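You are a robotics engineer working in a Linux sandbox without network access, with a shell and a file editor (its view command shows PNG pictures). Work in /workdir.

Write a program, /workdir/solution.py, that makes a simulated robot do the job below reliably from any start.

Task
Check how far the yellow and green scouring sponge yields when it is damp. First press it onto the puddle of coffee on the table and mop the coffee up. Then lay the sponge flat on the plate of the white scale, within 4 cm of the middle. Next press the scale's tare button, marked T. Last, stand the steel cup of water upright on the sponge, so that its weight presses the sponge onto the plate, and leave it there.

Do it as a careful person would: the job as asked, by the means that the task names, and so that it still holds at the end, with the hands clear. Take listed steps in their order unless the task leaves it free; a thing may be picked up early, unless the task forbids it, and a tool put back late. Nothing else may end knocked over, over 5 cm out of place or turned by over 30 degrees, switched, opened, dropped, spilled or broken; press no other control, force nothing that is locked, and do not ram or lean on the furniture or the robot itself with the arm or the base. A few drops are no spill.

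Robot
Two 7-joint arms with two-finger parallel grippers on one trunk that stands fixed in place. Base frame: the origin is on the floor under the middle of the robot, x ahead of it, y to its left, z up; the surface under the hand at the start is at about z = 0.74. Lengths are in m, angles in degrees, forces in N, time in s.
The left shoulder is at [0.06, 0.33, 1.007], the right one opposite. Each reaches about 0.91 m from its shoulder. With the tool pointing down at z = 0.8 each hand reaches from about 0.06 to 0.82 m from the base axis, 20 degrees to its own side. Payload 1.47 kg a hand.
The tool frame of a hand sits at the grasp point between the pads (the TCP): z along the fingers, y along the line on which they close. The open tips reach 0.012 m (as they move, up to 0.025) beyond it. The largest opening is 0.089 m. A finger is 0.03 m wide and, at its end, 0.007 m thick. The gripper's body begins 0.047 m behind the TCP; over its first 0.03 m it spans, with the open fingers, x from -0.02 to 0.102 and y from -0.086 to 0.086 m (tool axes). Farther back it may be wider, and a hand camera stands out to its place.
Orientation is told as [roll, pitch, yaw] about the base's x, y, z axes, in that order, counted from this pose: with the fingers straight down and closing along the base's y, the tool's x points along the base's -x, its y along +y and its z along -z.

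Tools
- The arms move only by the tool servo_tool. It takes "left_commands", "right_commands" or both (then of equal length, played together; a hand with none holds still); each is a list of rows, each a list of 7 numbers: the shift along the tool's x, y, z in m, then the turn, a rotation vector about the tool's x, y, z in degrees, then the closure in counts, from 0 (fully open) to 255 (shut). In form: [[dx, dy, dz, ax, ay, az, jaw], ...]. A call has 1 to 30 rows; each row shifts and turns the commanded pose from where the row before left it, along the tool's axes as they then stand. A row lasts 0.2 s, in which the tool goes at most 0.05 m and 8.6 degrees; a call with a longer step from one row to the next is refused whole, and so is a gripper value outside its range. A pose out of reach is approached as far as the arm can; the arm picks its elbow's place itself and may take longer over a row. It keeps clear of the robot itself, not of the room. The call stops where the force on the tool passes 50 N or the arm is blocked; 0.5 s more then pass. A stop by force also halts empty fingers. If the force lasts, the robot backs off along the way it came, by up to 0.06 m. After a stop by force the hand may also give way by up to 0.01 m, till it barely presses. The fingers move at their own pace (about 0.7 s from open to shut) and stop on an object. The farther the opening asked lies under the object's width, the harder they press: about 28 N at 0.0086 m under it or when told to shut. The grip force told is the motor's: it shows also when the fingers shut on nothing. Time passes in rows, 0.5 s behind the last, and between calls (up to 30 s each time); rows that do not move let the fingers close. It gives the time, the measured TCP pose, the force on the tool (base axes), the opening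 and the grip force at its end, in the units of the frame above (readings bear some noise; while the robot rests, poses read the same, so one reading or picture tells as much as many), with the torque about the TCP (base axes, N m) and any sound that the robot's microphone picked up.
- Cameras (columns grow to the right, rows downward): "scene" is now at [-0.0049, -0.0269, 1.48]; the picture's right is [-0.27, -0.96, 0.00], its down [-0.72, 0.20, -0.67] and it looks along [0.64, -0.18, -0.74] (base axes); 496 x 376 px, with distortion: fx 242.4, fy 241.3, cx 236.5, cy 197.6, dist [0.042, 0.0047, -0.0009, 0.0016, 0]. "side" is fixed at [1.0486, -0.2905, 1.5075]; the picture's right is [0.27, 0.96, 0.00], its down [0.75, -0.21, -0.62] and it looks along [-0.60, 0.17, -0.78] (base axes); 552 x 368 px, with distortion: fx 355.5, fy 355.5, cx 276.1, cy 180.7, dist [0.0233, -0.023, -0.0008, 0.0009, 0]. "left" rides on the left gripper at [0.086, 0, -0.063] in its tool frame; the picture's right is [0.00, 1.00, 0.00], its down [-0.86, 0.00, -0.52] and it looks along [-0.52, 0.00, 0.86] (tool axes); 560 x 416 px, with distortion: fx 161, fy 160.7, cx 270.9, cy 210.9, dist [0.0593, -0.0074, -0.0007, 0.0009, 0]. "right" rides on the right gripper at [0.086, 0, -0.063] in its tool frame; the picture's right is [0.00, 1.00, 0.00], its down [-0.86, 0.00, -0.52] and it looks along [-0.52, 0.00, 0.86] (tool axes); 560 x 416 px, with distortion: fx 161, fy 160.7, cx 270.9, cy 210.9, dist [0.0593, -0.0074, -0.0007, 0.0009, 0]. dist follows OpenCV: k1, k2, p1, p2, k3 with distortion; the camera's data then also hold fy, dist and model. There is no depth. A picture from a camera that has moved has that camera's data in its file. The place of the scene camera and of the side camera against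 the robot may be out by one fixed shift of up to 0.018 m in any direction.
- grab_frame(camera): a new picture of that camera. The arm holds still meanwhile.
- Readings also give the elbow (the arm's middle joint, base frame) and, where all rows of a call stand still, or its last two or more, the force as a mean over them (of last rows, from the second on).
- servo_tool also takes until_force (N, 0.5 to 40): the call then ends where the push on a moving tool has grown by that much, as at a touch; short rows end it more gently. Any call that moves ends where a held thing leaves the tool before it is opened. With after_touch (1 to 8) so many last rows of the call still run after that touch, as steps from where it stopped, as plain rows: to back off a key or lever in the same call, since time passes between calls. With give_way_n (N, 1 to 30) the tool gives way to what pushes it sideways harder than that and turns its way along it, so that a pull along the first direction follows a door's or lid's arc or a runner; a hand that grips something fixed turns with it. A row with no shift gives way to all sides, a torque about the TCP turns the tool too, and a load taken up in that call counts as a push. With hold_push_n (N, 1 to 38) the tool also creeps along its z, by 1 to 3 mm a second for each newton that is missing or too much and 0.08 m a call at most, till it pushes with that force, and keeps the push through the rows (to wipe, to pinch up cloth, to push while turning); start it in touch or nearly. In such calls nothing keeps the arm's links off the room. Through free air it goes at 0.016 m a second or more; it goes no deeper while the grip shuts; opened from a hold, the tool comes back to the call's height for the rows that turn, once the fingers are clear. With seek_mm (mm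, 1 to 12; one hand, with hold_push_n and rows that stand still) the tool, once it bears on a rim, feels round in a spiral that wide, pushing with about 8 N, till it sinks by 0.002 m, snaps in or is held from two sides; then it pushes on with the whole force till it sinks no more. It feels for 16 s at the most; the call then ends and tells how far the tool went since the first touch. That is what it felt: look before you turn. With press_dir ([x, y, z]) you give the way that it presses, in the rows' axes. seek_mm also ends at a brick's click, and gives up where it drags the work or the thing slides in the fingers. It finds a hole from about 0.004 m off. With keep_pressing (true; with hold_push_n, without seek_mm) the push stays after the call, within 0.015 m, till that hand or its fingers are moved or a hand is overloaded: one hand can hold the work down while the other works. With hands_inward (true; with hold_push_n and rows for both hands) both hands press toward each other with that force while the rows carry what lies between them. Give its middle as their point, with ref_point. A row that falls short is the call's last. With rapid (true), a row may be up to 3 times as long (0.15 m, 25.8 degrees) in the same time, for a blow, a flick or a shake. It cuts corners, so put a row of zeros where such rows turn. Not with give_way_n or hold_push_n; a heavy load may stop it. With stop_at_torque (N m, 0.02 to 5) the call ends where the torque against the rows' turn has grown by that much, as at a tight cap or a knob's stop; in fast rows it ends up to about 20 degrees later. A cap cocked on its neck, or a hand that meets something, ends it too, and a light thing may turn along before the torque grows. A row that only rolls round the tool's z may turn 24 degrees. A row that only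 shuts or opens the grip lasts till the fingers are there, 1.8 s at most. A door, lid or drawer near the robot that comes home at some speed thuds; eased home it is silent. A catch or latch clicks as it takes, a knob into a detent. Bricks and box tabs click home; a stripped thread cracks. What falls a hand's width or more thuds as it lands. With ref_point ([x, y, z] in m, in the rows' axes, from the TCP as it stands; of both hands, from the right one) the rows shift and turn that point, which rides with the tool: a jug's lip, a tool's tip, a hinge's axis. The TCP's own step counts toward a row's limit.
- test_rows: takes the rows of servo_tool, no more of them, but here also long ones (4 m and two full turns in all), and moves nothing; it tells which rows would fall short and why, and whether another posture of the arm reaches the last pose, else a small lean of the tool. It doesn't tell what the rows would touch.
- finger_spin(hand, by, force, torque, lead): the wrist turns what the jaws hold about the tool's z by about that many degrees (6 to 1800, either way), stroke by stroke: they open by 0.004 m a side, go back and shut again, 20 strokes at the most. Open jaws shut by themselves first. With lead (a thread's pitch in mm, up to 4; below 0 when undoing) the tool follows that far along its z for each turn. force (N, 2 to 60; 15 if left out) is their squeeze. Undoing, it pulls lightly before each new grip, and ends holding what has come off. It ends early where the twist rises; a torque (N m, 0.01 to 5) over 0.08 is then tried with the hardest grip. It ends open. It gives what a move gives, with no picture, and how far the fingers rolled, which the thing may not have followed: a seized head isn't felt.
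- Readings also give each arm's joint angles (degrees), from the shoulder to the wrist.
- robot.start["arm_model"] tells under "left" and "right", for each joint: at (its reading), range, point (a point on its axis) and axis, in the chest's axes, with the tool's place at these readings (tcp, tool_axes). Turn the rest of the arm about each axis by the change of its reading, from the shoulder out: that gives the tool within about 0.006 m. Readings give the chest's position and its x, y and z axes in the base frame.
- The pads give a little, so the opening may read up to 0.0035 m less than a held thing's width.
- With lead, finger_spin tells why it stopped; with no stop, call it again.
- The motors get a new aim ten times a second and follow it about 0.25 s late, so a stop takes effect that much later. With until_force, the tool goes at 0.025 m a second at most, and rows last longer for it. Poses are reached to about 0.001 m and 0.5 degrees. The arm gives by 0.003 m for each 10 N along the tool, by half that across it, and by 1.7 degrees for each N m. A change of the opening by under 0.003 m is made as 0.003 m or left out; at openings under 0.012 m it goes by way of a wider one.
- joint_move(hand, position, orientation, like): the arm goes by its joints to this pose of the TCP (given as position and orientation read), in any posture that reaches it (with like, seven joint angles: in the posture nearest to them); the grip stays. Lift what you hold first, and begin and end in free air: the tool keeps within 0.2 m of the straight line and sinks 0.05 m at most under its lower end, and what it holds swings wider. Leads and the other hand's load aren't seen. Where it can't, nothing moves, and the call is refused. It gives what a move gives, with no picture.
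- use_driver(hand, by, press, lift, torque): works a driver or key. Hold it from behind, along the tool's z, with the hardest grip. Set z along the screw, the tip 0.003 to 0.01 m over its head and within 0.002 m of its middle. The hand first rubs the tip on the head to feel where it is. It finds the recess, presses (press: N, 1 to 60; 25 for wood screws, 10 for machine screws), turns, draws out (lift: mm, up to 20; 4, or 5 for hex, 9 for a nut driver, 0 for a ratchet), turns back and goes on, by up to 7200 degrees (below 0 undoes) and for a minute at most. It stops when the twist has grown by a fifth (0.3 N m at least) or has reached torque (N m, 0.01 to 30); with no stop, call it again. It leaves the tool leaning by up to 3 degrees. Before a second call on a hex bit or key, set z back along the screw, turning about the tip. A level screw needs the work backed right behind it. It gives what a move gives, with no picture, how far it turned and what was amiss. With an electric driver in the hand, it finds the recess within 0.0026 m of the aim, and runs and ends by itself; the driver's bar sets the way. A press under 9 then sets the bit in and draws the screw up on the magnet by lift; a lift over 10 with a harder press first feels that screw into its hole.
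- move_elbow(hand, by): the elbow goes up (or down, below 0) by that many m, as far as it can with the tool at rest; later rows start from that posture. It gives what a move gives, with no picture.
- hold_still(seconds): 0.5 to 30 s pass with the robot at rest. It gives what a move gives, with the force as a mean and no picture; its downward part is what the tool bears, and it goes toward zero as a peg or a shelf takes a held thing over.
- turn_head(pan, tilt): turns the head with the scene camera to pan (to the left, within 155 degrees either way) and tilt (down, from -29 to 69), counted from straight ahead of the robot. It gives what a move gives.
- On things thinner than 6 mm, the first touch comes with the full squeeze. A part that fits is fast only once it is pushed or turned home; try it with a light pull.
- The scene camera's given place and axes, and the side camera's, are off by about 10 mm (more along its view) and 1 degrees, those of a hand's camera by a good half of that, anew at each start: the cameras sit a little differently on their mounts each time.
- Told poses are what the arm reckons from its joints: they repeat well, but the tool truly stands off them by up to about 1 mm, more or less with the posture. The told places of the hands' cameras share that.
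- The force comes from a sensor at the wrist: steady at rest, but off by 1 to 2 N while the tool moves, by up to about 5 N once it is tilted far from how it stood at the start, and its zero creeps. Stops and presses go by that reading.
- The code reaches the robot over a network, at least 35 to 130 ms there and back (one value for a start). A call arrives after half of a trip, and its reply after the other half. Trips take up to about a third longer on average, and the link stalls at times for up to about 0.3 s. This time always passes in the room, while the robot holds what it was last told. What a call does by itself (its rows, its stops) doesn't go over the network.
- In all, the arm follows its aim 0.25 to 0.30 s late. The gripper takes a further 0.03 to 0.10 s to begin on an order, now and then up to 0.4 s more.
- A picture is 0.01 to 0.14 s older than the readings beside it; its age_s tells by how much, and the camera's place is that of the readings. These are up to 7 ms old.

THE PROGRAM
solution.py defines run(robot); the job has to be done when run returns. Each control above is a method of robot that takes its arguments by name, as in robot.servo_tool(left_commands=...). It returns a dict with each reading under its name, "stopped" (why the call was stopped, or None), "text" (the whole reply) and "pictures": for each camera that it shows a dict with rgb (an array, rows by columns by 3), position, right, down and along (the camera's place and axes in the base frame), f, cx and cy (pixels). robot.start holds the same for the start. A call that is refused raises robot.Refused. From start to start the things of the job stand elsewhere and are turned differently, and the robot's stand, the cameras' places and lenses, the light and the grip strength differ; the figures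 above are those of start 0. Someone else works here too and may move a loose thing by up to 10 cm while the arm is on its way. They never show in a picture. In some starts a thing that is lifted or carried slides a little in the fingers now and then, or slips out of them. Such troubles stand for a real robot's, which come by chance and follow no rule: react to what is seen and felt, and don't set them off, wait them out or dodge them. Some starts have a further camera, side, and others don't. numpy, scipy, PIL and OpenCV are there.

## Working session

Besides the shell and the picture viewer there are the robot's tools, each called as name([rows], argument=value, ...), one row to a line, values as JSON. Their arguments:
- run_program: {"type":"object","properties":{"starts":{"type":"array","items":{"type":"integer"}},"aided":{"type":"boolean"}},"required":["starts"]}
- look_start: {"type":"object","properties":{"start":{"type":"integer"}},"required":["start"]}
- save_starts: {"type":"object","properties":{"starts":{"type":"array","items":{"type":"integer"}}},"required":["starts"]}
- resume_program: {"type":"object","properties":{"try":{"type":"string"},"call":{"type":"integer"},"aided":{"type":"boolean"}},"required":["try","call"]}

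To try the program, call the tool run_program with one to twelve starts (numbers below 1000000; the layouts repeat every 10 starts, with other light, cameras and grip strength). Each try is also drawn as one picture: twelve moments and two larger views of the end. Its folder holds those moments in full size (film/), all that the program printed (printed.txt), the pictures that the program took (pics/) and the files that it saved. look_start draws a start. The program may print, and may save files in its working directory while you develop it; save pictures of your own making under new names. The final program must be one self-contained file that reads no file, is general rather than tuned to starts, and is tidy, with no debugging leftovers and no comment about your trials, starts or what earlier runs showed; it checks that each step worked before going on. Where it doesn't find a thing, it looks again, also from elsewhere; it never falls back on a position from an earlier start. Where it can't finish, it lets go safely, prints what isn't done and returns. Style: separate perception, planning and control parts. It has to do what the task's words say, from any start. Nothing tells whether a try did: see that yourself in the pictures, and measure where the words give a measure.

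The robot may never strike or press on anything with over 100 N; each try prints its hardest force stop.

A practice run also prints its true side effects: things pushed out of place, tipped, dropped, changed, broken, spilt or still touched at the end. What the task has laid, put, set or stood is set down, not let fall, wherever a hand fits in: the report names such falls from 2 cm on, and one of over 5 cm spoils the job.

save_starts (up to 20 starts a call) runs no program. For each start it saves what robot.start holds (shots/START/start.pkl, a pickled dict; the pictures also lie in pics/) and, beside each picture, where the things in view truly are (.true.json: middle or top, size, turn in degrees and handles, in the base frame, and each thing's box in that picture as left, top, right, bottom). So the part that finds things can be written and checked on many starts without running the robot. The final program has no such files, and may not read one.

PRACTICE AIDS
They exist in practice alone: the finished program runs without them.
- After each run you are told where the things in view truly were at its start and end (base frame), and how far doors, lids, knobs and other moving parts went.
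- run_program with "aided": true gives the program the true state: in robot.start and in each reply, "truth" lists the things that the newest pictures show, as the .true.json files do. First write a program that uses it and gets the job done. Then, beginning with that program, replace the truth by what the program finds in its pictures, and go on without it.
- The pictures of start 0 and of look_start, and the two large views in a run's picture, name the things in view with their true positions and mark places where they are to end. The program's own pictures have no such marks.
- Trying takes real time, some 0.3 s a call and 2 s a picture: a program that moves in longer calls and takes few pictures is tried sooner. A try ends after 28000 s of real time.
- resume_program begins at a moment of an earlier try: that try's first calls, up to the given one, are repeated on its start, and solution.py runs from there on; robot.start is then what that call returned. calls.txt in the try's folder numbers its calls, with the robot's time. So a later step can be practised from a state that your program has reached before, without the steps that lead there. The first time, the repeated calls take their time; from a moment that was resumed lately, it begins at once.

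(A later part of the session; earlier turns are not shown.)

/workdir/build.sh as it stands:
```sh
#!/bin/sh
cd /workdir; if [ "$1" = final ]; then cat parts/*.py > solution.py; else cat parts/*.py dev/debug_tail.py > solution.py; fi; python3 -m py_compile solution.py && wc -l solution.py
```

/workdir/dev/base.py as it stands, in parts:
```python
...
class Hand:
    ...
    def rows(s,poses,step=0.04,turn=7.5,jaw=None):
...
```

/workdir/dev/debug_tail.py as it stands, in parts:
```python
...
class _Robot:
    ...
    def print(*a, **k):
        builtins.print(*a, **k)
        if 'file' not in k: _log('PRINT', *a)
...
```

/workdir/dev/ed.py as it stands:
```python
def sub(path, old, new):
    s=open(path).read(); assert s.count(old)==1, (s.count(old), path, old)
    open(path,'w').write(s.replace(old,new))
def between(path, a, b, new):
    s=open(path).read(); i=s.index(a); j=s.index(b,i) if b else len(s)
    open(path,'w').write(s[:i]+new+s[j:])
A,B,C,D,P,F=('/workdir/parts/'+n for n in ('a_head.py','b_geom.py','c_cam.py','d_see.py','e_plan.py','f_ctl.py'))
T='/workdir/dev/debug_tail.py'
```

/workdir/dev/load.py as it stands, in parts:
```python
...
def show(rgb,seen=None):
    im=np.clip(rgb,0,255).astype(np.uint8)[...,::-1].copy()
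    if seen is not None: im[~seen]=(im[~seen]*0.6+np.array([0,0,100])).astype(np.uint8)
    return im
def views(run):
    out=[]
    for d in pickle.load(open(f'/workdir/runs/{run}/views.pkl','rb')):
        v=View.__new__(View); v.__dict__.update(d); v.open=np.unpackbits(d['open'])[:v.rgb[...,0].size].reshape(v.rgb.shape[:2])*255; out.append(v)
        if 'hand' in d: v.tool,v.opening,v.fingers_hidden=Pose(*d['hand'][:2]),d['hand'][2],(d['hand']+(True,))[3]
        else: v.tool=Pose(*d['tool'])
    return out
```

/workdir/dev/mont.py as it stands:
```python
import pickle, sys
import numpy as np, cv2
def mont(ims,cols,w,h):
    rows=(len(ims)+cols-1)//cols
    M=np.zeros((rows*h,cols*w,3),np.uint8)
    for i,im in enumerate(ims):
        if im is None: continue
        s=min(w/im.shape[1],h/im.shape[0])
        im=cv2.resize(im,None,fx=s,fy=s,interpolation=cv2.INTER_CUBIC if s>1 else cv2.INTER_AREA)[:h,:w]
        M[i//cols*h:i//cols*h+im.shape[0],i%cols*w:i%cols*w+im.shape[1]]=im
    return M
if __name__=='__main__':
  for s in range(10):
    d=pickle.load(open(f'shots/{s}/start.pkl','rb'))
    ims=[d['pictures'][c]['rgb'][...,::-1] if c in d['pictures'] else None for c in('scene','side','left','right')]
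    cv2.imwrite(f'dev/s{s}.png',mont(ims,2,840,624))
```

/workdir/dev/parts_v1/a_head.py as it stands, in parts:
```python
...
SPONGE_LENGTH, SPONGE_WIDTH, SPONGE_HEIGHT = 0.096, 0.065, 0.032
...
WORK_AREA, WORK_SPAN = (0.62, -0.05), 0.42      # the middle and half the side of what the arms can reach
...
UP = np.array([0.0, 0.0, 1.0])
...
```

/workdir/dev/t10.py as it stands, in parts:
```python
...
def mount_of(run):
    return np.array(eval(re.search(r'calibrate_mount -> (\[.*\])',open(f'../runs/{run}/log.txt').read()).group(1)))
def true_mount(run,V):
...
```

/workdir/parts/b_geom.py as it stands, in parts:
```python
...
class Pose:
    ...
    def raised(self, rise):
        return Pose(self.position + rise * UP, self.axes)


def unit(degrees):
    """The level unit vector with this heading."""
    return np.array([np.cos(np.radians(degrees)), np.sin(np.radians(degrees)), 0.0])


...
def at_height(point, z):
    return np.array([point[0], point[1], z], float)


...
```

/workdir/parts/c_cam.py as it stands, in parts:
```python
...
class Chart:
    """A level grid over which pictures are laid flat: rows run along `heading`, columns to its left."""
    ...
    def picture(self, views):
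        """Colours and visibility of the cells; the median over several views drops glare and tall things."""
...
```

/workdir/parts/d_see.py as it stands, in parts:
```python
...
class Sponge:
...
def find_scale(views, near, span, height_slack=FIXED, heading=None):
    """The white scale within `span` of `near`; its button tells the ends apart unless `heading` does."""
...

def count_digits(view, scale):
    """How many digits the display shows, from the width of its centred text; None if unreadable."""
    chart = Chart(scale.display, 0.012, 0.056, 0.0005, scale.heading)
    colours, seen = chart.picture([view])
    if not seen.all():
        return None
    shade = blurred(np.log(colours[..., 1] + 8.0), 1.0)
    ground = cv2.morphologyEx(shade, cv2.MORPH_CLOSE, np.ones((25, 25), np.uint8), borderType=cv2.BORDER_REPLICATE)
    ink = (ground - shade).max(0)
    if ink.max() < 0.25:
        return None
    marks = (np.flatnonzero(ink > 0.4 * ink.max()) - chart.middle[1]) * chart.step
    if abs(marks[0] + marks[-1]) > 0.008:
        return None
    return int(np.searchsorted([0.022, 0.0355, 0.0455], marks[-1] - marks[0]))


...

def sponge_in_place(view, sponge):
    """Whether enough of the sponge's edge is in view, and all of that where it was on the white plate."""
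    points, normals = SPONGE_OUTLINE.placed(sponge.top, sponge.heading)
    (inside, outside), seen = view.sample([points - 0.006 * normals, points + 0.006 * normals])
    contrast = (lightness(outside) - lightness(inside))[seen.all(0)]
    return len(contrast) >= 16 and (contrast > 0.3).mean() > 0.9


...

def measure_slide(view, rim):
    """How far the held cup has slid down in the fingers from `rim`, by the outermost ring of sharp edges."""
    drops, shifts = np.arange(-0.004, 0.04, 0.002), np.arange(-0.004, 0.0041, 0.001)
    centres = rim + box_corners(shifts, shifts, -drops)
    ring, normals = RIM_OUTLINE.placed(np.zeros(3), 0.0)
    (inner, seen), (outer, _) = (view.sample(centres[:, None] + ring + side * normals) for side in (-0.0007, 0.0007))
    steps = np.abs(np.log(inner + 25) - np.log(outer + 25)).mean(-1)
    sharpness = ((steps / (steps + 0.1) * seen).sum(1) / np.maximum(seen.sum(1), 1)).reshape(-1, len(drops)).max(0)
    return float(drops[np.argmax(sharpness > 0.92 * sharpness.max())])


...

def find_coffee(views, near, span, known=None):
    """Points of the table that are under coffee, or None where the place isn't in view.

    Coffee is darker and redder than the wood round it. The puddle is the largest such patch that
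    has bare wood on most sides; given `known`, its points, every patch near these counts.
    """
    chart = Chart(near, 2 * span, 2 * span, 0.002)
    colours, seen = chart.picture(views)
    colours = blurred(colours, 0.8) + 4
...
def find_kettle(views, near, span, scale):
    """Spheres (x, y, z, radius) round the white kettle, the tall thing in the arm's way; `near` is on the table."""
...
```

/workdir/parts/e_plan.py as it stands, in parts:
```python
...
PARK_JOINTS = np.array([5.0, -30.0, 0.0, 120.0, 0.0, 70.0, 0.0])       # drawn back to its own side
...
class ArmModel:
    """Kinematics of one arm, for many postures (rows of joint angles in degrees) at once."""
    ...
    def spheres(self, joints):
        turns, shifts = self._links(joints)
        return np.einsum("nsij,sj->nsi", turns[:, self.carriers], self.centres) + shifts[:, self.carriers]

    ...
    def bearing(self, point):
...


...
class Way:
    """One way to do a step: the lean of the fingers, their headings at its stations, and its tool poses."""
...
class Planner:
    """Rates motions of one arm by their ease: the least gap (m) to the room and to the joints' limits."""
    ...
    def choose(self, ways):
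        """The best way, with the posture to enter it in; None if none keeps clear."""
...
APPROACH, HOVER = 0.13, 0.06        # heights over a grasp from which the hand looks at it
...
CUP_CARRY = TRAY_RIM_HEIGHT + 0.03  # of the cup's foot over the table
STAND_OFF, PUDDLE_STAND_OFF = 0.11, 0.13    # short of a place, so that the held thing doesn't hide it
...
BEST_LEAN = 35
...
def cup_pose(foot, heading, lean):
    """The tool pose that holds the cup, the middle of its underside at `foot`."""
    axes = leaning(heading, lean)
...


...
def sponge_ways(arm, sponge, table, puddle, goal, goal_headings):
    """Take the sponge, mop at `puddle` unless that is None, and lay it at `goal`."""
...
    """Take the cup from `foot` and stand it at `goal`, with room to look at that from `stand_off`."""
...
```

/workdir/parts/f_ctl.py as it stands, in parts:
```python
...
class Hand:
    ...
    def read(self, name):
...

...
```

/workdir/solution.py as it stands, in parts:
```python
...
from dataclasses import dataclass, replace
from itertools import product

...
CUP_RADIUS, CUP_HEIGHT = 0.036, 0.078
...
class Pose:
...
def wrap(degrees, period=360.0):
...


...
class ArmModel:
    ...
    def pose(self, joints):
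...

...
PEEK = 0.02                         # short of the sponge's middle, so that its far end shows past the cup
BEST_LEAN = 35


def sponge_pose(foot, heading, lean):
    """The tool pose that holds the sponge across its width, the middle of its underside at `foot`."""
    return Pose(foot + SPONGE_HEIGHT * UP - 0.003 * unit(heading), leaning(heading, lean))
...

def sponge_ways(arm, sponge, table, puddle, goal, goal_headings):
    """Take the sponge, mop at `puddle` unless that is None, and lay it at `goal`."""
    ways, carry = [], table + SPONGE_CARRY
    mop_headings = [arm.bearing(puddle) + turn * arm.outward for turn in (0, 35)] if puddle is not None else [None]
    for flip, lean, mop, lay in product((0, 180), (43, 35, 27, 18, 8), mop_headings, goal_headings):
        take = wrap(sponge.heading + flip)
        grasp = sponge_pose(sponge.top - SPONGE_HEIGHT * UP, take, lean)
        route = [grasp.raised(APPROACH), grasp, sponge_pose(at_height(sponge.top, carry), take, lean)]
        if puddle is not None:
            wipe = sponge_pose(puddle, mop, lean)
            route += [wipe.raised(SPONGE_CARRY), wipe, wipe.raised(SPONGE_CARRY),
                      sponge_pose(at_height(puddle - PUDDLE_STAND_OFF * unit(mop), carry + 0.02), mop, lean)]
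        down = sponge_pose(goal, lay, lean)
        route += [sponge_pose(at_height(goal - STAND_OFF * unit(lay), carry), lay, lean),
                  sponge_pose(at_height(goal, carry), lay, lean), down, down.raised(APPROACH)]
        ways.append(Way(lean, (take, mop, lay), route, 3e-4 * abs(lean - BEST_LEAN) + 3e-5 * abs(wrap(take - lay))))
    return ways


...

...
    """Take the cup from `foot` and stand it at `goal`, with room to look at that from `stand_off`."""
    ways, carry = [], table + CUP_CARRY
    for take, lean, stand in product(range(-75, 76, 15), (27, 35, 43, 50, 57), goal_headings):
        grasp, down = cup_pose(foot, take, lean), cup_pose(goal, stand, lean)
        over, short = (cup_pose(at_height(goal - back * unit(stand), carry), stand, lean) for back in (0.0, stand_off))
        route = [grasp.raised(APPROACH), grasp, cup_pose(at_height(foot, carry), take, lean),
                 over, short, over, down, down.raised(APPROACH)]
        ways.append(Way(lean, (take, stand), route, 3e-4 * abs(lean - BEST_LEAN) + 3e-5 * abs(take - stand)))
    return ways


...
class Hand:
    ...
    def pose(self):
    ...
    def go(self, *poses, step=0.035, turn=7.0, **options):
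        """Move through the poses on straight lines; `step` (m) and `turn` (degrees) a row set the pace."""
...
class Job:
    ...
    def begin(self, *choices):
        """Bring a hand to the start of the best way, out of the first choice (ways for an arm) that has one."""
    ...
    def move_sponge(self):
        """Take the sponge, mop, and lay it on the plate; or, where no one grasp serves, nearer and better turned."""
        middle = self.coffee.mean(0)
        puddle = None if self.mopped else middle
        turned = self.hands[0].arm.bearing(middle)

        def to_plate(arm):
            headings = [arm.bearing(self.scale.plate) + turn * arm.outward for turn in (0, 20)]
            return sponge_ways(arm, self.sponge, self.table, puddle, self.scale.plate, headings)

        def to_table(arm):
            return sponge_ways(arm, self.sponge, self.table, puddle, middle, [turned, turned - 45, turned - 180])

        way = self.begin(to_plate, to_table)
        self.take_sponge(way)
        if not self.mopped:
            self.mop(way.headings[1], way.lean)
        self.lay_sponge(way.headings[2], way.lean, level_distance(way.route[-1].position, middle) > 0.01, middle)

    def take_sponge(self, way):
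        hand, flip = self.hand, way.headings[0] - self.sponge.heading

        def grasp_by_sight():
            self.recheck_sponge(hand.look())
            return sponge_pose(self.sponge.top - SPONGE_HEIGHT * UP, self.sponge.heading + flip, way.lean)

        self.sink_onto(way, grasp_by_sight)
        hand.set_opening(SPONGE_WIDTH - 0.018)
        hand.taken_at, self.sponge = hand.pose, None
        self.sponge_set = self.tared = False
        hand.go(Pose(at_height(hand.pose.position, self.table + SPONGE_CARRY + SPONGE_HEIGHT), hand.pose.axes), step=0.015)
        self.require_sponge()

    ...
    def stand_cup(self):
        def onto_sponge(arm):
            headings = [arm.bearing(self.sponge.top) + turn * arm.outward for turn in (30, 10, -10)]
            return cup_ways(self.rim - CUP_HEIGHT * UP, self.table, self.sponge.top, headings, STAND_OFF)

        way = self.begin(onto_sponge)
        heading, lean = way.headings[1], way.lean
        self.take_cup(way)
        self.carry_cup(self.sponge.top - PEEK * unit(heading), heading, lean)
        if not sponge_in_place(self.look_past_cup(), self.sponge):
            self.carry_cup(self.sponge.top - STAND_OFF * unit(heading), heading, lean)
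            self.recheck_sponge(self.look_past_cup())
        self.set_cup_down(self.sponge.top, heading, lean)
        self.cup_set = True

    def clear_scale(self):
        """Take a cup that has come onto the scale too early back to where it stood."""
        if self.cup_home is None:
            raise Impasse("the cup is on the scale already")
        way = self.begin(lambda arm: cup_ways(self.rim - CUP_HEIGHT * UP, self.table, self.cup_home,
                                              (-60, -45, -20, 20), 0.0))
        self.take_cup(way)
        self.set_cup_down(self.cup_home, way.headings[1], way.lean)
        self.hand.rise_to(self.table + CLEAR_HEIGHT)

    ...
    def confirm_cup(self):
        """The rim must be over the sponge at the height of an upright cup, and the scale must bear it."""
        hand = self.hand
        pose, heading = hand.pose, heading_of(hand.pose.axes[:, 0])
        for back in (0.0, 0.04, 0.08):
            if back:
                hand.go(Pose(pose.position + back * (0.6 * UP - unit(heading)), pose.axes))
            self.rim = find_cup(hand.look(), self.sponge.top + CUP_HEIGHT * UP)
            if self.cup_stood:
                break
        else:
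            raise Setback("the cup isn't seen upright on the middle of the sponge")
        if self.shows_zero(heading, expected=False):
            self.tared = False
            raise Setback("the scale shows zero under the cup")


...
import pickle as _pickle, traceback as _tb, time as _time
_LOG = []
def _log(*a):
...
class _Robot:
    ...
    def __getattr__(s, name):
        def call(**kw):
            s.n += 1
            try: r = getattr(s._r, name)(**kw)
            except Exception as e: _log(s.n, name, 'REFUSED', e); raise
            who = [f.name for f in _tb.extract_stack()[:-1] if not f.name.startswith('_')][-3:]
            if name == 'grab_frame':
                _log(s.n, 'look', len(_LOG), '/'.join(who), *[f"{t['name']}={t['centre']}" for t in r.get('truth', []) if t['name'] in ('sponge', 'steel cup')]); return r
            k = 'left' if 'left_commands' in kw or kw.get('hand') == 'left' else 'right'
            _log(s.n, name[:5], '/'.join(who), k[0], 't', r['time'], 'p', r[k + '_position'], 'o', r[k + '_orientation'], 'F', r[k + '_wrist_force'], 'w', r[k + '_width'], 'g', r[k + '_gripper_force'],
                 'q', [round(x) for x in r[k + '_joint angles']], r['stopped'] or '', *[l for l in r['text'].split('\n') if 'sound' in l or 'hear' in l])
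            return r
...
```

```bash
cd /workdir && for r in runs/012_*; do echo $r $(grep -E "find_coffee|count_digits|sponge_in_place|measure_slide" $r/log.txt | sed 's/ *\([a-z_]*\) -> /\1:/' | tr '\n' ' ' | sed 's/find_coffee/C/g;s/count_digits/D/g;s/measure_slide/S/g;s/sponge_in_place/P/g'); done; grep -h "tare/touch_down" runs/012_*/log.txt | cut -c1-150; ls runs/012_start20/film | head -20
cd dev; cat > ends.py <<'E'
from load import *
ims=[]
for p in sorted(glob.glob(f'../runs/{sys.argv[1]}_*')):
    run=p.split('/')[-1]; V=views(run); s=int(run.split('start')[1])%10; off=np.array([0.05*(s in(6,7)),-0.05*(s==5),0])
    log=open(p+'/log.txt').read().split('\n')
    idx=lambda pat:[int(l.split()[2]) for l in log if ' look ' in l and pat in l]
    c=Chart(np.array([0.574,0.032,0.74])+off,0.14,0.14,0.001)
    row=[show(*c.picture(V[:5])),show(*c.picture([V[idx('mop/look_past')[-1]]]))]
    d=Chart(np.array([0.694,-0.09,0.758])+off,0.04,0.09,0.0005)
    z=[show(d.picture([V[i]])[0][::-1,::-1]) for i in (idx('tare/shows_zero')[-1],idx('confirm_cup/shows_zero')[-1])]
    im=np.vstack([cv2.resize(r,(140,140)) for r in row]+[cv2.resize(x,(140,62)) for x in z]); cv2.putText(im,run[9:],(3,14),0,0.5,(255,255,0),1); ims.append(im)
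cv2.imwrite('v.png',np.hstack(ims))
E
python3 ends.py 012
```

```text
runs/012_start20 C:<1147> C:[] D:1 S:-0.002 S:0.000 P:True D:3
runs/012_start21 C:<1128> C:[] D:1 S:-0.002 S:-0.002 P:True D:3
runs/012_start22 C:<1129> C:[] D:1 S:0.000 S:0.000 P:True D:3
runs/012_start23 C:<1144> C:[] D:1 S:-0.002 S:0.000 P:True D:3
runs/012_start24 C:<1146> C:[] D:1 S:0.000 S:0.000 P:True D:3
runs/012_start25 C:<1161> C:[] D:1 S:0.000 S:0.000 P:True D:3
runs/012_start26 C:<1127> C:[] D:1 S:0.002 S:0.002 P:True D:3
runs/012_start27 C:<1188> C:[] D:1 S:-0.002 S:-0.002 P:True D:3
runs/012_start28 C:<1146> C:[] D:1 S:0.000 S:0.000 P:True D:3
runs/012_start29 C:<1114> C:[] D:1 S:0.000 S:0.000 P:True D:3
51 hold_ tare/touch_down/upward_force r t 92.2 p [0.6922, -0.1466, 0.8022] o [0.1, 34.8, -163.9] F [0.2, 0.4, -0.4] w 0.0 g 20.9 q [22, 36, -2, 112, 2
52 servo work/tare/touch_down r t 95.1 p [0.693, -0.1465, 0.7876] o [0.1, 35.1, -163.5] F [0.3, 1.0, 1.5] w 0.0 g 21.9 q [20, 38, 0, 112, 28, -5, -25]
53 hold_ tare/touch_down/upward_force r t 96.2 p [0.6931, -0.1465, 0.7876] o [0.1, 35.1, -163.5] F [0.6, 1.0, 1.6] w 0.0 g 21.7 q [20, 38, 0, 112, 28,
51 hold_ tare/touch_down/upward_force r t 91.5 p [0.6922, -0.1444, 0.802] o [0.6, 35.1, -163.5] F [-0.2, 0.3, -0.4] w 0.0 g 19.9 q [23, 36, -3, 112, 2
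52 servo work/tare/touch_down r t 94.4 p [0.6922, -0.1451, 0.7877] o [-0.1, 35.5, -163.9] F [-0.6, 0.2, 1.5] w 0.0 g 22.2 q [20, 38, 1, 112, 28, -6, -
53 hold_ tare/touch_down/upward_force r t 95.5 p [0.6924, -0.1451, 0.7874] o [-0.2, 35.0, -164.0] F [0.2, 0.1, 1.9] w 0.0 g 22.6 q [20, 38, 0, 112, 28
50 hold_ tare/touch_down/upward_force r t 89.4 p [0.693, -0.1448, 0.8028] o [-0.1, 35.0, -163.7] F [-0.6, 0.3, 0.3] w 0.0 g 21.5 q [21, 36, -1, 112, 2
51 servo work/tare/touch_down r t 92.4 p [0.6929, -0.1447, 0.7875] o [-0.2, 35.3, -164.2] F [-0.7, 0.3, 3.1] w 0.0 g 21.9 q [20, 38, 0, 112, 28, -6, -
52 hold_ tare/touch_down/upward_force r t 93.4 p [0.6929, -0.1447, 0.7875] o [-0.2, 35.3, -164.2] F [-0.1, 0.3, 2.9] w 0.0 g 22.0 q [20, 38, 0, 112, 2
51 hold_ tare/touch_down/upward_force r t 97.0 p [0.6917, -0.1449, 0.802] o [0.0, 35.0, -163.6] F [-0.1, -0.2, 0.0] w 0.0 g 19.1 q [22, 36, -1, 112, 2
52 servo work/tare/touch_down r t 99.9 p [0.6922, -0.1447, 0.7876] o [0.0, 35.1, -164.1] F [0.1, -0.2, 2.1] w 0.0 g 21.6 q [21, 38, 0, 112, 28, -5, -2
53 hold_ tare/touch_down/upward_force r t 101.0 p [0.6921, -0.1447, 0.7876] o [0.0, 35.1, -164.1] F [0.6, 0.0, 1.9] w 0.0 g 21.3 q [21, 38, 0, 112, 28
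50 hold_ tare/touch_down/upward_force r t 87.6 p [0.6907, -0.1454, 0.803] o [0.1, 34.8, -163.4] F [-0.6, -0.1, 0.5] w 0.0 g 19.6 q [21, 36, -2, 112, 2
51 servo work/tare/touch_down r t 90.6 p [0.6907, -0.1446, 0.7863] o [-0.4, 35.1, -163.8] F [-0.2, 0.2, 2.2] w 0.0 g 22.0 q [19, 38, 2, 112, 27, -6, -
52 hold_ tare/touch_down/upward_force r t 91.7 p [0.6907, -0.1446, 0.7863] o [-0.4, 35.1, -163.8] F [0.2, 0.2, 2.1] w 0.0 g 21.9 q [19, 38, 2, 112, 27
51 hold_ tare/touch_down/upward_force r t 92.3 p [0.6922, -0.1961, 0.8026] o [-0.3, 35.2, -168.0] F [-1.1, -0.7, 1.1] w 0.0 g 23.2 q [15, 34, 1, 115, 
52 servo work/tare/touch_down r t 95.3 p [0.6918, -0.196, 0.7871] o [-0.1, 35.1, -168.2] F [-1.0, -0.5, 3.4] w 0.0 g 21.6 q [15, 36, 2, 115, 30, -7, -
53 hold_ tare/touch_down/upward_force r t 96.4 p [0.6918, -0.196, 0.7871] o [-0.1, 35.1, -168.2] F [-0.4, -0.4, 3.5] w 0.0 g 21.7 q [15, 36, 2, 115, 3
51 hold_ tare/touch_down/upward_force r t 94.6 p [0.7431, -0.1442, 0.8026] o [-0.2, 34.9, -165.2] F [-0.9, 0.3, -0.4] w 0.0 g 19.4 q [23, 43, -6, 99, 
52 servo work/tare/touch_down r t 97.4 p [0.7443, -0.1451, 0.7857] o [-0.1, 35.3, -164.9] F [-1.6, 0.9, 3.5] w 0.0 g 22.6 q [22, 45, -4, 99, 27, 1, -2
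53 hold_ tare/touch_down/upward_force r t 98.4 p [0.7443, -0.1451, 0.7857] o [-0.1, 35.3, -164.9] F [-1.7, 0.9, 3.3] w 0.0 g 21.8 q [22, 45, -4, 99, 2
50 hold_ tare/touch_down/upward_force r t 89.9 p [0.742, -0.145, 0.8019] o [0.0, 34.9, -165.1] F [0.6, 0.2, 0.6] w 0.0 g 22.8 q [23, 43, -6, 100, 26, 
51 servo work/tare/touch_down r t 92.8 p [0.7426, -0.1452, 0.7879] o [0.0, 35.0, -164.6] F [0.5, 0.1, 2.0] w 0.0 g 21.9 q [22, 45, -4, 99, 26, 2, -22]
52 hold_ tare/touch_down/upward_force r t 93.8 p [0.7426, -0.1452, 0.7878] o [0.0, 35.0, -164.6] F [0.9, 0.3, 2.1] w 0.0 g 22.1 q [22, 45, -4, 99, 26,
50 hold_ tare/touch_down/upward_force r t 93.3 p [0.691, -0.146, 0.8025] o [0.1, 35.1, -163.4] F [-0.2, 0.4, 0.3] w 0.0 g 20.5 q [21, 36, -1, 113, 28,
51 servo work/tare/touch_down r t 96.3 p [0.6923, -0.1455, 0.7867] o [0.0, 35.0, -163.5] F [-0.4, 0.6, 2.3] w 0.0 g 22.5 q [20, 38, 1, 112, 28, -5, -2
52 hold_ tare/touch_down/upward_force r t 97.4 p [0.6923, -0.1455, 0.7866] o [0.0, 35.0, -163.5] F [0.0, 0.7, 2.3] w 0.0 g 21.4 q [20, 38, 1, 112, 28,
51 hold_ tare/touch_down/upward_force r t 91.9 p [0.6937, -0.1462, 0.8026] o [0.0, 34.9, -163.8] F [-0.4, -0.1, 0.3] w 0.0 g 21.1 q [22, 36, -2, 112, 
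52 servo work/tare/touch_down r t 94.9 p [0.6935, -0.1457, 0.7876] o [0.0, 35.1, -163.8] F [-0.3, -0.2, 2.1] w 0.0 g 21.7 q [20, 38, 0, 112, 28, -5, -
53 hold_ tare/touch_down/upward_force r t 96.0 p [0.6935, -0.1457, 0.7875] o [0.0, 35.1, -163.8] F [0.0, -0.2, 2.3] w 0.0 g 22.1 q [20, 38, 0, 112, 28
00_0s.png
01_15s.png
02_28s.png
03_40s.png
04_55s.png
05_67s.png
06_78s.png
07_90s.png
08_100s.png
09_114s.png
10_129s.png
11_138s.png
```

View /workdir/dev/v.png

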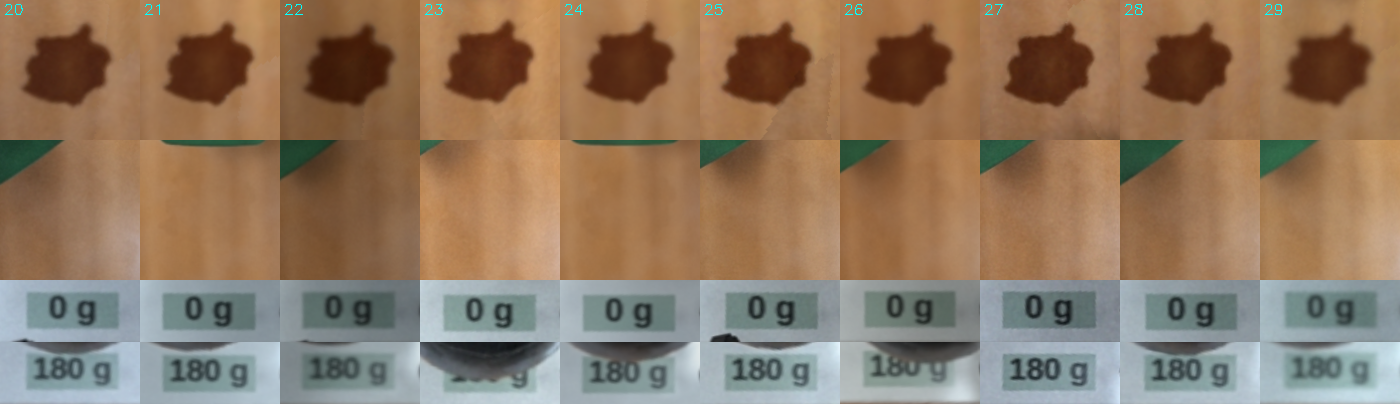

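```bash
cd /workdir/dev && cat t6.py | head -40; python3 - <<'E'
import json,glob
for s in range(10):
    d=json.load(open(glob.glob(f'/workdir/shots/{s}/pics/*scene*.true.json')[0]))
    d=d if isinstance(d,list) else d.get('things',d)
    print(s,[ (t['centre'],t.get('turn'),t.get('size')) for t in d if t['name']=='sponge'])
print([(t['name'],t.get('centre') or t.get('top'),t.get('size')) for t in d]); print([t for t in d if t['name']=='sponge'])
E
```

```text
from load import *
st=pickle.load(open('../shots/0/start.pkl','rb'))
A={s:ArmModel(st['arm_model'][s],np.array(st['chest position']),np.array(st['chest axes'])) for s in('left','right')}
for s,a in A.items():
    for q in (HOME_JOINTS,PARK_JOINTS):
        p=a.pose(q); S=a.spheres(q[None])[0]; print(s,p.position,reading_from_axes(p.axes),p.axes[:,2],(S[:,1]-a.radii).min(),(S[:,1]+a.radii).max())
def report(P,w,t):
    if w is None: print('    none',round(time.time()-t,1)); return
    q=w.entry[None]; es=[]
    for a,b in zip(w.route,w.route[1:]):
        tw=Rotation.from_matrix(a.axes.T@b.axes).as_rotvec(); e=1
        for s in np.linspace(0,1,15):
            q,m=P.arm.solve(q,a.position+s*(b.position-a.position),a.axes@Rotation.from_rotvec(s*tw).as_matrix(),3); e=min(e,P._ease(q)[0])
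        es.append(round(e*1000))
    print('    lean',w.lean,[None if h is None else round(h) for h in w.headings],'entry',w.entry.round(),'end',q[0].round(),es,round(time.time()-t,1))
if __name__=='__main__':
  for n,V,T in surveys():
    if n in('007_start15','007_start17'): continue
    V5=V[:5]; tz=0.74
    sc=find_scale(V5,np.array([0.7,-0.1,0.758]),0.3)
    sp=find_sponge(V5,np.array([0.65,-0.1,tz+SPONGE_HEIGHT]),0.4); cup=find_cup(V5,np.array([0.7,-0.1,tz+0.086]),0.4)
    w=find_coffee(V5,np.array([0.65,-0.1,tz]),0.4); K=find_kettle(V5,np.array([0.7,-0.1,tz]),0.45,sc)
    a=A['right']; O=np.vstack([K,np.c_[A['left'].spheres(PARK_JOINTS[None])[0],A['left'].radii]]); P=Planner(a,tz,O)
    print(n,sp.top,round(sp.heading))
    t=time.time(); report(P,P.choose(sponge_ways(a,sp,tz,w.mean(0),sc.plate,[a.bearing(sc.plate)+x for x in(0,-20)])),t)
    if n[-1] in '056':
        t=time.time(); report(P,P.choose(tare_ways(a,sc.button)),t)
        t=time.time(); report(P,P.choose(cup_ways(a,cup,tz,sc.plate+SPONGE_HEIGHT*UP)),t)
0 [([0.443, -0.099, 0.756], None, None)]
1 [([0.6, -0.117, 0.756], None, None)]
2 [([0.429, -0.076, 0.756], None, None)]
3 [([0.437, 0.005, 0.756], None, None)]
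4 [([0.577, -0.147, 0.756], None, None)]
5 [([0.538, -0.182, 0.756], None, None)]
6 [([0.557, -0.128, 0.756], None, None)]
7 [([0.748, 0.098, 0.756], None, None)]
8 [([0.443, -0.077, 0.756], None, None)]
9 [([0.429, 0.018, 0.756], None, None)]
[('sponge', [0.429, 0.018, 0.756], None), ('packing scale pan', [0.798, -0.09, 0.758], [0.146, 0.14]), ('packing scale tare button', [0.694, -0.145, 0.759], None), ('steel cup', [0.8, -0.3, 0.787], [0.074, 0.072, 0.078]), ('white kettle lid', [0.603, -0.371, 0.963], None), ('white kettle', [0.577, -0.361, 0.862], [0.219, 0.156, 0.196]), ('white kettle switch', [0.588, -0.262, 0.786], None), ('kettle base', [0.607, -0.371, 0.759], [0.179, 0.179, 0.023]), ('wicker tray', [0.67, -0.365, 0.767], [0.31, 0.44, 0.055]), ('kettle base cord', [0.698, -0.499, 0.824], None), ('kettle base plug', [0.75, -0.538, 0.93], [0.036, 0.04, 0.043]), ('packing scale', [0.78, -0.09, 0.749], [0.17, 0.22, 0.018])]
[{'name': 'sponge', 'centre': [0.429, 0.018, 0.756], 'corners': [[0.482, 0.03, 0.769], [0.438, 0.071, 0.757], [0.376, 0.006, 0.769], [0.42, -0.035, 0.757]], 'top_z': 0.772, 'box': [207, 195, 238, 224]}]
```

View /workdir/runs/012_start27/film.png

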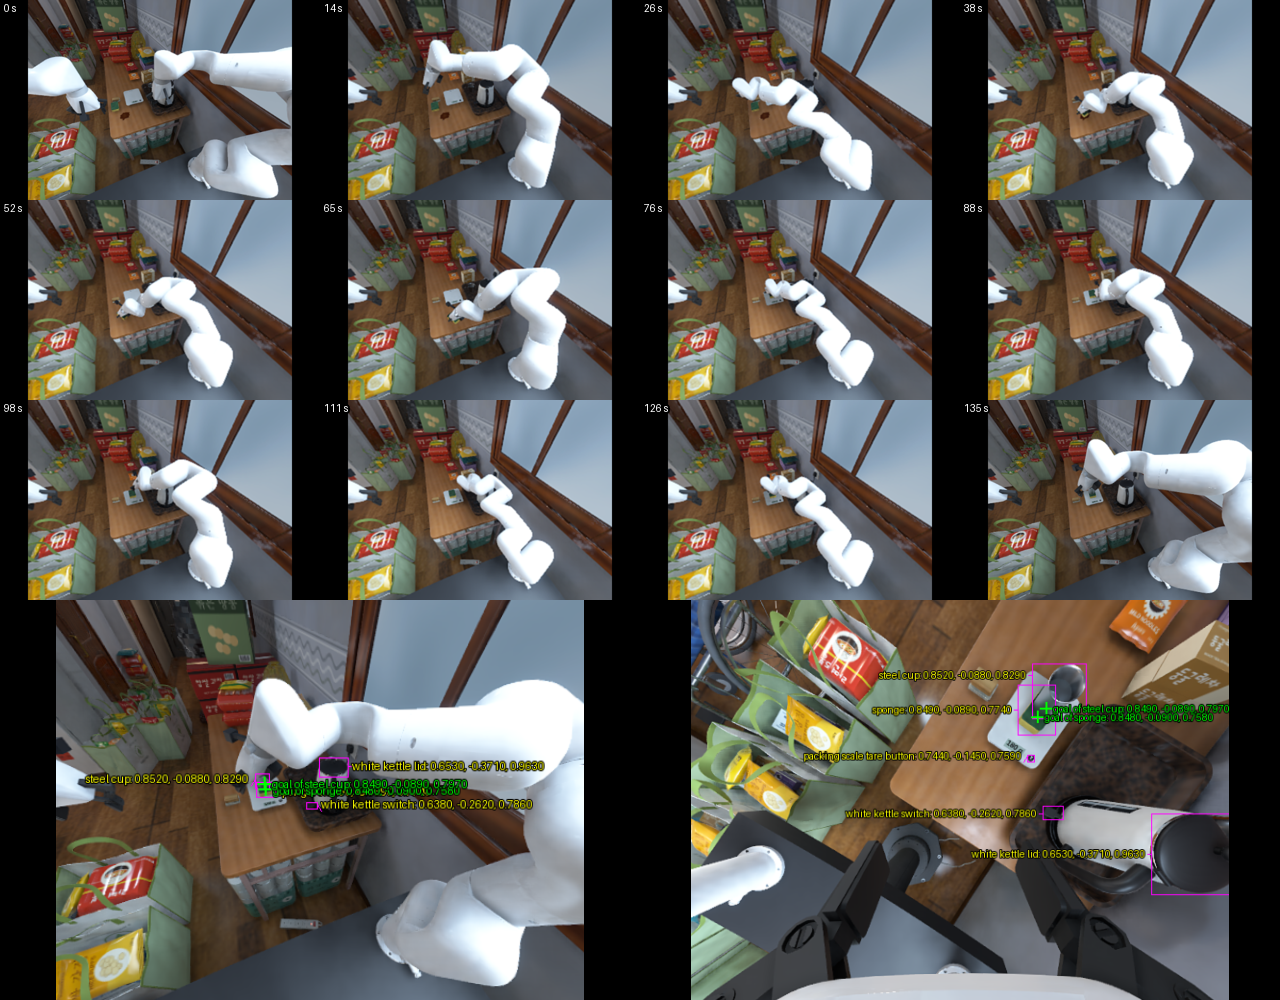

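```bash
cd /workdir/dev && cat > t15.py <<'E'
from load import *
st=pickle.load(open('../shots/0/start.pkl','rb'))
A={s:ArmModel(st['arm_model'][s],np.array(st['chest position']),np.array(st['chest axes'])) for s in('left','right')}
def scene(run):
    V=views(run)[:5]; sc=find_scale(V,at_height(WORK_AREA,0.758),0.32); K=find_kettle(V,at_height(WORK_AREA,0.74),WORK_SPAN,sc)
    P={s:Planner(A[s],0.74,np.vstack([K,np.c_[A[o].spheres(PARK_JOINTS[None])[0],A[o].radii+0.02]])) for s,o in (('right','left'),('left','right'))}
    return sc,P,find_coffee(V,at_height(WORK_AREA,0.74),WORK_SPAN).mean(0)
if __name__=='__main__':
  for run,off in (('012_start20',(0,0)),('012_start25',(0,-0.05)),('012_start26',(0.05,0))):
    sc,P,pud=scene(run); a=A['right']; seat=sc.plate+SPONGE_HEIGHT*UP; print(run,'cup: rows x, columns y from -0.40 to -0.22')
    for x in (0.70,0.73,0.76,0.79,0.82,0.85):
        out=[]
        for y in (-0.40,-0.37,-0.34,-0.31,-0.28,-0.25):
            if np.hypot(x-0.607,y+0.371)<0.12: out.append('   --   '); continue
            w=P['right'].choose(cup_ways(np.array([x+off[0],y+off[1],0.748]),0.74,seat,[a.bearing(seat)+t*a.outward for t in (30,10,-10)],STAND_OFF))
            out.append('  NONE  ' if w is None else f'{w.lean:3d},{w.headings[0]:4d}')
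        print(x,*out,flush=True)
E
time python3 t15.py
```

```text
012_start20 cup: rows x, columns y from -0.40 to -0.22
0.7    --       --       --       --      NONE    35, -75
0.73   NONE     NONE     NONE     NONE    35, -75  35, -60
0.76   NONE     NONE    50, -75  35, -75  35, -75  35, -45
0.79  35, -75  35, -75  35, -75  35, -60  35, -45  35, -30
0.82  27, -60  35, -60  35, -60  35, -45  35, -45  35, -30
0.85  50, -60  50, -60  35, -45  35, -45  35, -30  35, -30
012_start25 cup: rows x, columns y from -0.40 to -0.22
0.7    --       --       --       --      NONE    35, -75
0.73   NONE     NONE     NONE     NONE    35, -75  35, -75
0.76   NONE     NONE     NONE    35, -75  35, -75  35, -60
0.79  43, -75  35, -75  35, -75  35, -75  35, -45  35, -45
0.82  57, -75  35, -60  35, -60  35, -60  35, -45  35, -30
0.85  43, -60  50, -60  50, -60  35, -45  35, -45  35, -30
012_start26 cup: rows x, columns y from -0.40 to -0.22
0.7    --       --       --       --      NONE    35, -75
0.73   NONE     NONE     NONE     NONE    35, -75  35, -60
0.76   NONE     NONE     NONE    43, -60  43, -60  35, -45
0.79   NONE    43, -60  43, -60  35, -45  35, -45  35, -30
0.82  57, -60   NONE    57, -45  50, -45  50, -45  43, -30
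0.85   NONE     NONE    57, -45   NONE    50, -30  57, -30
real	2m2.688s
user	1m57.828s
sys	0m4.866s
```

```bash
cd /workdir/dev && cat > t16.py <<'E'
from t15 import *
for run,off in (('012_start20',(0,0)),('012_start26',(0.05,0)),('012_start25',(0,-0.05))):
    sc,P,pud=scene(run); print(run,'sponge: per cell headings -60,-30,0,30,60,90; R direct right, L direct left, r/l via table, X none')
    for x in (0.42,0.5,0.58,0.66,0.74,0.82):
        out=[]
        for y in (-0.16,-0.08,0.0,0.08,0.14):
            if x>0.62 and y<0.03: out.append('      '); continue
            s=''
            for h in (-60,-30,0,30,60,90):
                sp=Sponge(np.array([x+off[0],y+off[1],0.772]),h); t=A['right'].bearing(pud)
                for c,side,f in (('R','right',0),('L','left',0),('r','right',1),('l','left',1),('X',None,0)):
                    if side is None: break
                    a=A[side]
                    w=P[side].choose(sponge_ways(a,sp,0.74,pud,pud,[t,t-45,t-180]) if f else sponge_ways(a,sp,0.74,pud,sc.plate,[a.bearing(sc.plate)+u*a.outward for u in (0,20)]))
                    if w: break
                s+=c
            out.append(s)
        print(x,*out,flush=True)
E
time python3 t16.py
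```

```text
012_start20 sponge: per cell headings -60,-30,0,30,60,90; R direct right, L direct left, r/l via table, X none
0.42 RRRRRR RRRRRR RRRRRR RRRRRR RRRRRR
0.5 RRRRRR RRRRRR RRRRRR RRRRRR RRRRRR
0.58 RRRRRR RRRRRR RRRRRR RRRRRR RRRRRR
0.66                      LRRRRR LRRRRR
0.74                      LLRRRL LLRRRL
0.82                      LLLRXX LLLLXX
012_start26 sponge: per cell headings -60,-30,0,30,60,90; R direct right, L direct left, r/l via table, X none
0.42 RRRRRR RRRRRR RRRRRR RRRRRR RRRRRR
0.5 RRRRRR RRRRRR RRRRRR RRRRRR RrRRRR
0.58 RRRRRR RRRRRR RRRRRR RRRRRR lRRRRR
0.66                      lRRRRR llRRRR
0.74                      llRRRX llllXX
0.82                      XllXXX XllXXX
012_start25 sponge: per cell headings -60,-30,0,30,60,90; R direct right, L direct left, r/l via table, X none
0.42 RRRRRR RRRRRR RRRRRR RRRRRR RRRRRR
0.5 RRRRRR RRRRRR RRRRRR RRRRRR RRRRRR
0.58 RRRRRR RRRRRR RRRRRR RRRRRR RRRRRR
0.66                      RRRRRR lRRRRR
0.74                      lRRRRR llRRRl
0.82                      llRRRX llllXX
real	5m42.039s
user	5m40.346s
sys	0m0.250s
```

```bash
cd /workdir/dev && cat > t17.py <<'E'
from t15 import *
def ways(foot,table,goal,stands,takes,leans,stand_off):
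    ws,carry=[],table+CUP_CARRY
    for take, lean, stand in product(takes, leans, stands):
        grasp, down = cup_pose(foot, take, lean), cup_pose(goal, stand, lean)
        over, short = (cup_pose(at_height(goal - back * unit(stand), carry), stand, lean) for back in (0.0, stand_off))
        route = [grasp.raised(APPROACH), grasp, cup_pose(at_height(foot, carry), take, lean), over, short, over, down, down.raised(APPROACH)]
        ws.append(Way(lean, (take, stand), route, 3e-4 * abs(lean - BEST_LEAN) + 3e-5 * abs(take - stand)))
    return ws
for run,off,cells in (('012_start20',(0,0),[(0.7,-0.28),(0.73,-0.37),(0.73,-0.34),(0.73,-0.31),(0.76,-0.4),(0.76,-0.37)]),('012_start26',(0.05,0),[(0.7,-0.28),(0.73,-0.34),(0.73,-0.31),(0.76,-0.37),(0.76,-0.34),(0.79,-0.4),(0.82,-0.37),(0.85,-0.37),(0.85,-0.31)])):
    sc,P,pud=scene(run); a=A['right']; seat=sc.plate+SPONGE_HEIGHT*UP
    for x,y in cells:
        t=time.time(); w=P['right'].choose(ways(np.array([x+off[0],y+off[1],0.748]),0.74,seat,[a.bearing(seat)+t*a.outward for t in (60,30,0)],np.arange(-135,0,7.5),(10,20,30,40,50,57,64),STAND_OFF))
        print(run,x,y,w and (w.lean,np.round(w.headings),w.entry.round()),round(time.time()-t,1),flush=True)
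E
python3 t17.py; python3 - <<'E'
import json,glob,numpy as np
for s in range(10):
    d=json.load(open(glob.glob(f'/workdir/shots/{s}/pics/*scene*.true.json')[0]))
    t=[t for t in d if t['name']=='sponge'][0]; c=np.array(t['corners'])[:,:2]; e=[c[1]-c[0],c[2]-c[1]]; e=max(e,key=np.linalg.norm); print(s,t['centre'],round((np.degrees(np.arctan2(e[1],e[0]))+90)%180-90),end='; ')
E
```

```text
012_start20 0.7 -0.28 (40, array([-98., -12.]), array([ 35.,  59., -41.,  49.,  -5.,  91., 105.])) 2.7
012_start20 0.73 -0.37 None 2.0
012_start20 0.73 -0.34 None 2.0
012_start20 0.73 -0.31 (30, array([-98., -12.]), array([ 24.,  61., -35.,  38.,   1.,  92., 101.])) 2.6
012_start20 0.76 -0.4 None 2.0
012_start20 0.76 -0.37 None 2.1
012_start26 0.7 -0.28 (50, array([-82., -13.]), array([ 35.,  65., -44.,  43., -11.,  84.,  96.])) 2.3
012_start26 0.73 -0.34 None 1.9
012_start26 0.73 -0.31 None 2.0
012_start26 0.76 -0.37 None 2.0
012_start26 0.76 -0.34 None 2.1
012_start26 0.79 -0.4 None 1.9
012_start26 0.82 -0.37 (64, array([-52., -13.]), array([ 28.,  66., -47.,  56., -25.,  40.,  85.])) 2.0
012_start26 0.85 -0.37 None 2.0
012_start26 0.85 -0.31 (64, array([-38., -13.]), array([ 27.,  66., -41.,  54., -30.,  28.,  81.])) 2.1Traceback (most recent call last):
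  File "<stdin>", line 4, in <module>
TypeError: string indices must be integers, not 'str'
```

```bash
cd /workdir/dev && python3 - <<'E'
from ed import *
sub(P,'''def sponge_ways(arm, sponge, table, puddle, goal, goal_headings):
    """Take the sponge, mop at `puddle` unless that is None, and lay it at `goal`."""''','''def sponge_ways(arm, sponge, table, puddle, goal, goal_headings, turns):
    """Take the sponge at one of these `turns` to it, mop at `puddle` unless that is None, and lay it at `goal`."""''')
sub(P,'''    for flip, lean, mop, lay in product((0, 180), (43, 35, 27, 18, 8), mop_headings, goal_headings):
        take = wrap(sponge.heading + flip)''','''    for turn, lean, mop, lay in product(turns, (43, 35, 27, 18, 8), mop_headings, goal_headings):
        take = wrap(sponge.heading + turn)''')
sub(P,'''def cup_ways(foot, table, goal, goal_headings, stand_off):
    """Take the cup from `foot` and stand it at `goal`, with room to look at that from `stand_off`."""
    ways, carry = [], table + CUP_CARRY
    for take, lean, stand in product(range(-75, 76, 15), (27, 35, 43, 50, 57), goal_headings):
''','''def cup_ways(grasps, foot, table, goal, goal_headings, stand_off):
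    """Take the cup from `foot` and stand it at `goal`, with room to look at that from `stand_off`."""
    ways, carry = [], table + CUP_CARRY
    for (take, lean), stand in product(grasps, goal_headings):
''')
sub(P,'''BEST_LEAN = 35
''','''BEST_LEAN = 35
SQUARE_TURNS, SKEW_TURNS = (0, 180), (-18, 18, 162, 198)    # of the hand against the sponge's long side
USUAL_CUP_GRASPS = list(product(range(-75, 76, 15), (27, 35, 43, 50, 57)))      # heading and lean
FURTHER_CUP_GRASPS = list(product(range(-112, 64, 7), (20, 30, 40, 50, 57, 64)))
''')
between(F,'        def to_plate(arm):','        self.take_sponge(way)','''        def to_plate(arm):
            headings = [arm.bearing(self.scale.plate) + turn * arm.outward for turn in (0, 20)]
            return sponge_ways(arm, self.sponge, self.table, puddle, self.scale.plate, headings, SQUARE_TURNS)

        def to_table(turns, arm):
            headings = (turned, turned - 45, turned - 180)
            return sponge_ways(arm, self.sponge, self.table, puddle, middle, headings, turns)

        way = self.begin(to_plate, partial(to_table, SQUARE_TURNS), partial(to_table, SKEW_TURNS))
''')
sub(F,'''        hand, flip = self.hand, way.headings[0] - self.sponge.heading''','''        hand, turn = self.hand, way.headings[0] - self.sponge.heading''')
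sub(F,'self.sponge.heading + flip, way.lean)','self.sponge.heading + turn, way.lean)')
between(F,'        def onto_sponge(arm):','        heading, lean = way','''        def onto_sponge(grasps, arm):
            headings = [arm.bearing(self.sponge.top) + turn * arm.outward for turn in (30, 10, -10)]
            return cup_ways(grasps, self.rim - CUP_HEIGHT * UP, self.table, self.sponge.top, headings, STAND_OFF)

        way = self.begin(partial(onto_sponge, USUAL_CUP_GRASPS), partial(onto_sponge, FURTHER_CUP_GRASPS))
''')
sub(F,'''        way = self.begin(lambda arm: cup_ways(self.rim - CUP_HEIGHT * UP, self.table, self.cup_home,
                                              (-60, -45, -20, 20), 0.0))''','''        way = self.begin(lambda arm: cup_ways(USUAL_CUP_GRASPS, self.rim - CUP_HEIGHT * UP, self.table,
                                              self.cup_home, (-75, -60, -45, -20, 20), 0.0))''')
sub(F,'''        for back in (0.0, 0.04, 0.08):
            if back:
                hand.go(Pose(pose.position + back * (0.6 * UP - unit(heading)), pose.axes))
''','''        for back in (0.035, 0.07, 0.0):
            hand.go(Pose(pose.position + back * (0.6 * UP - unit(heading)), pose.axes), step=0.02)
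''')
sub(A,'from itertools import product','from functools import partial\nfrom itertools import product')
sub(T,'''            s.n += 1
''','''            s.n += 1
            for fault in _FAULTS: fault('/'.join([f.name for f in _tb.extract_stack()[:-1] if not f.name.startswith('_')][-3:]), name, kw)
''')
sub(T,'_LOG = []','_LOG = []; _FAULTS = []')
E
cat > x_lib.py <<'E'

_LAYOUTS = [(0.443, -0.099), (0.6, -0.117), (0.429, -0.076), (0.437, 0.005), (0.577, -0.147), (0.538, -0.182), (0.557, -0.128), (0.748, 0.098), (0.443, -0.077), (0.429, 0.018)]
def _layout(job):
    c = [t for t in job.robot.start['truth'] if t['name'] == 'sponge'][0]['centre']
    return int(np.argmin([np.hypot(c[0] - x, c[1] - y) for x, y in _LAYOUTS]))
def _drop(pattern, nth, share):
    n = [0]
    def fault(who, name, kw):
        if name == 'servo_tool' and who.endswith(pattern):
            n[0] += 1
            if n[0] == nth:
                key = [k for k in kw if k.endswith('commands')][0]; rows = kw[key]; k = max(1, int(len(rows) * share))
                kw[key] = rows[:k][-26:] + [[0.0] * 6 + [0]] * 3; _log('FAULT drop', who, k, len(rows))
    _FAULTS.append(fault)
def _shift(job, what, d, after='survey'):
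    f = getattr(job, after); done = []
    def g(*a, **k):
        r = f(*a, **k)
        if not done:
            done.append(1); _log('FAULT shift', what); v = np.array([*d, 0.0])
            if what == 'rim': job.rim = job.rim + v
            else: getattr(job, what).top += v
        return r
    setattr(job, after, g)
E
cat > x_f1.py <<'E'
def _before(job):
    L = _layout(job)
    if L == 0: _drop('mop/go', 1, 0.95); _drop('carry_cup/go', 1, 0.35)
    if L == 1: _drop('lay_sponge/go', 1, 0.8); _drop('carry_cup/go', 1, 0.5)
    if L == 2: _drop('lay_sponge/go', 2, 0.3); _drop('carry_cup/go', 1, 0.65)
    if L == 3: _shift(job, 'sponge', (0.05, -0.06)); _shift(job, 'rim', (0.03, 0.04), 'tare'); _drop('carry_cup/go', 2, 0.9)
    if L == 4: _shift(job, 'scale', (-0.03, 0.06)); _shift(job, 'sponge', (0.008, -0.009), 'tare'); _drop('carry_cup/go', 1, 0.85)
    if L == 7:
        f = job.planner; calls = []
        def planner(hand):
            p = f(hand)
            if hand.side == 'right' and not job.mopped: p.choose = lambda ways: None
            return p
        job.planner = planner
E
cd .. && ./build.sh && cat dev/x_lib.py dev/x_f1.py >> solution.py
```

```text
1448 solution.py
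```

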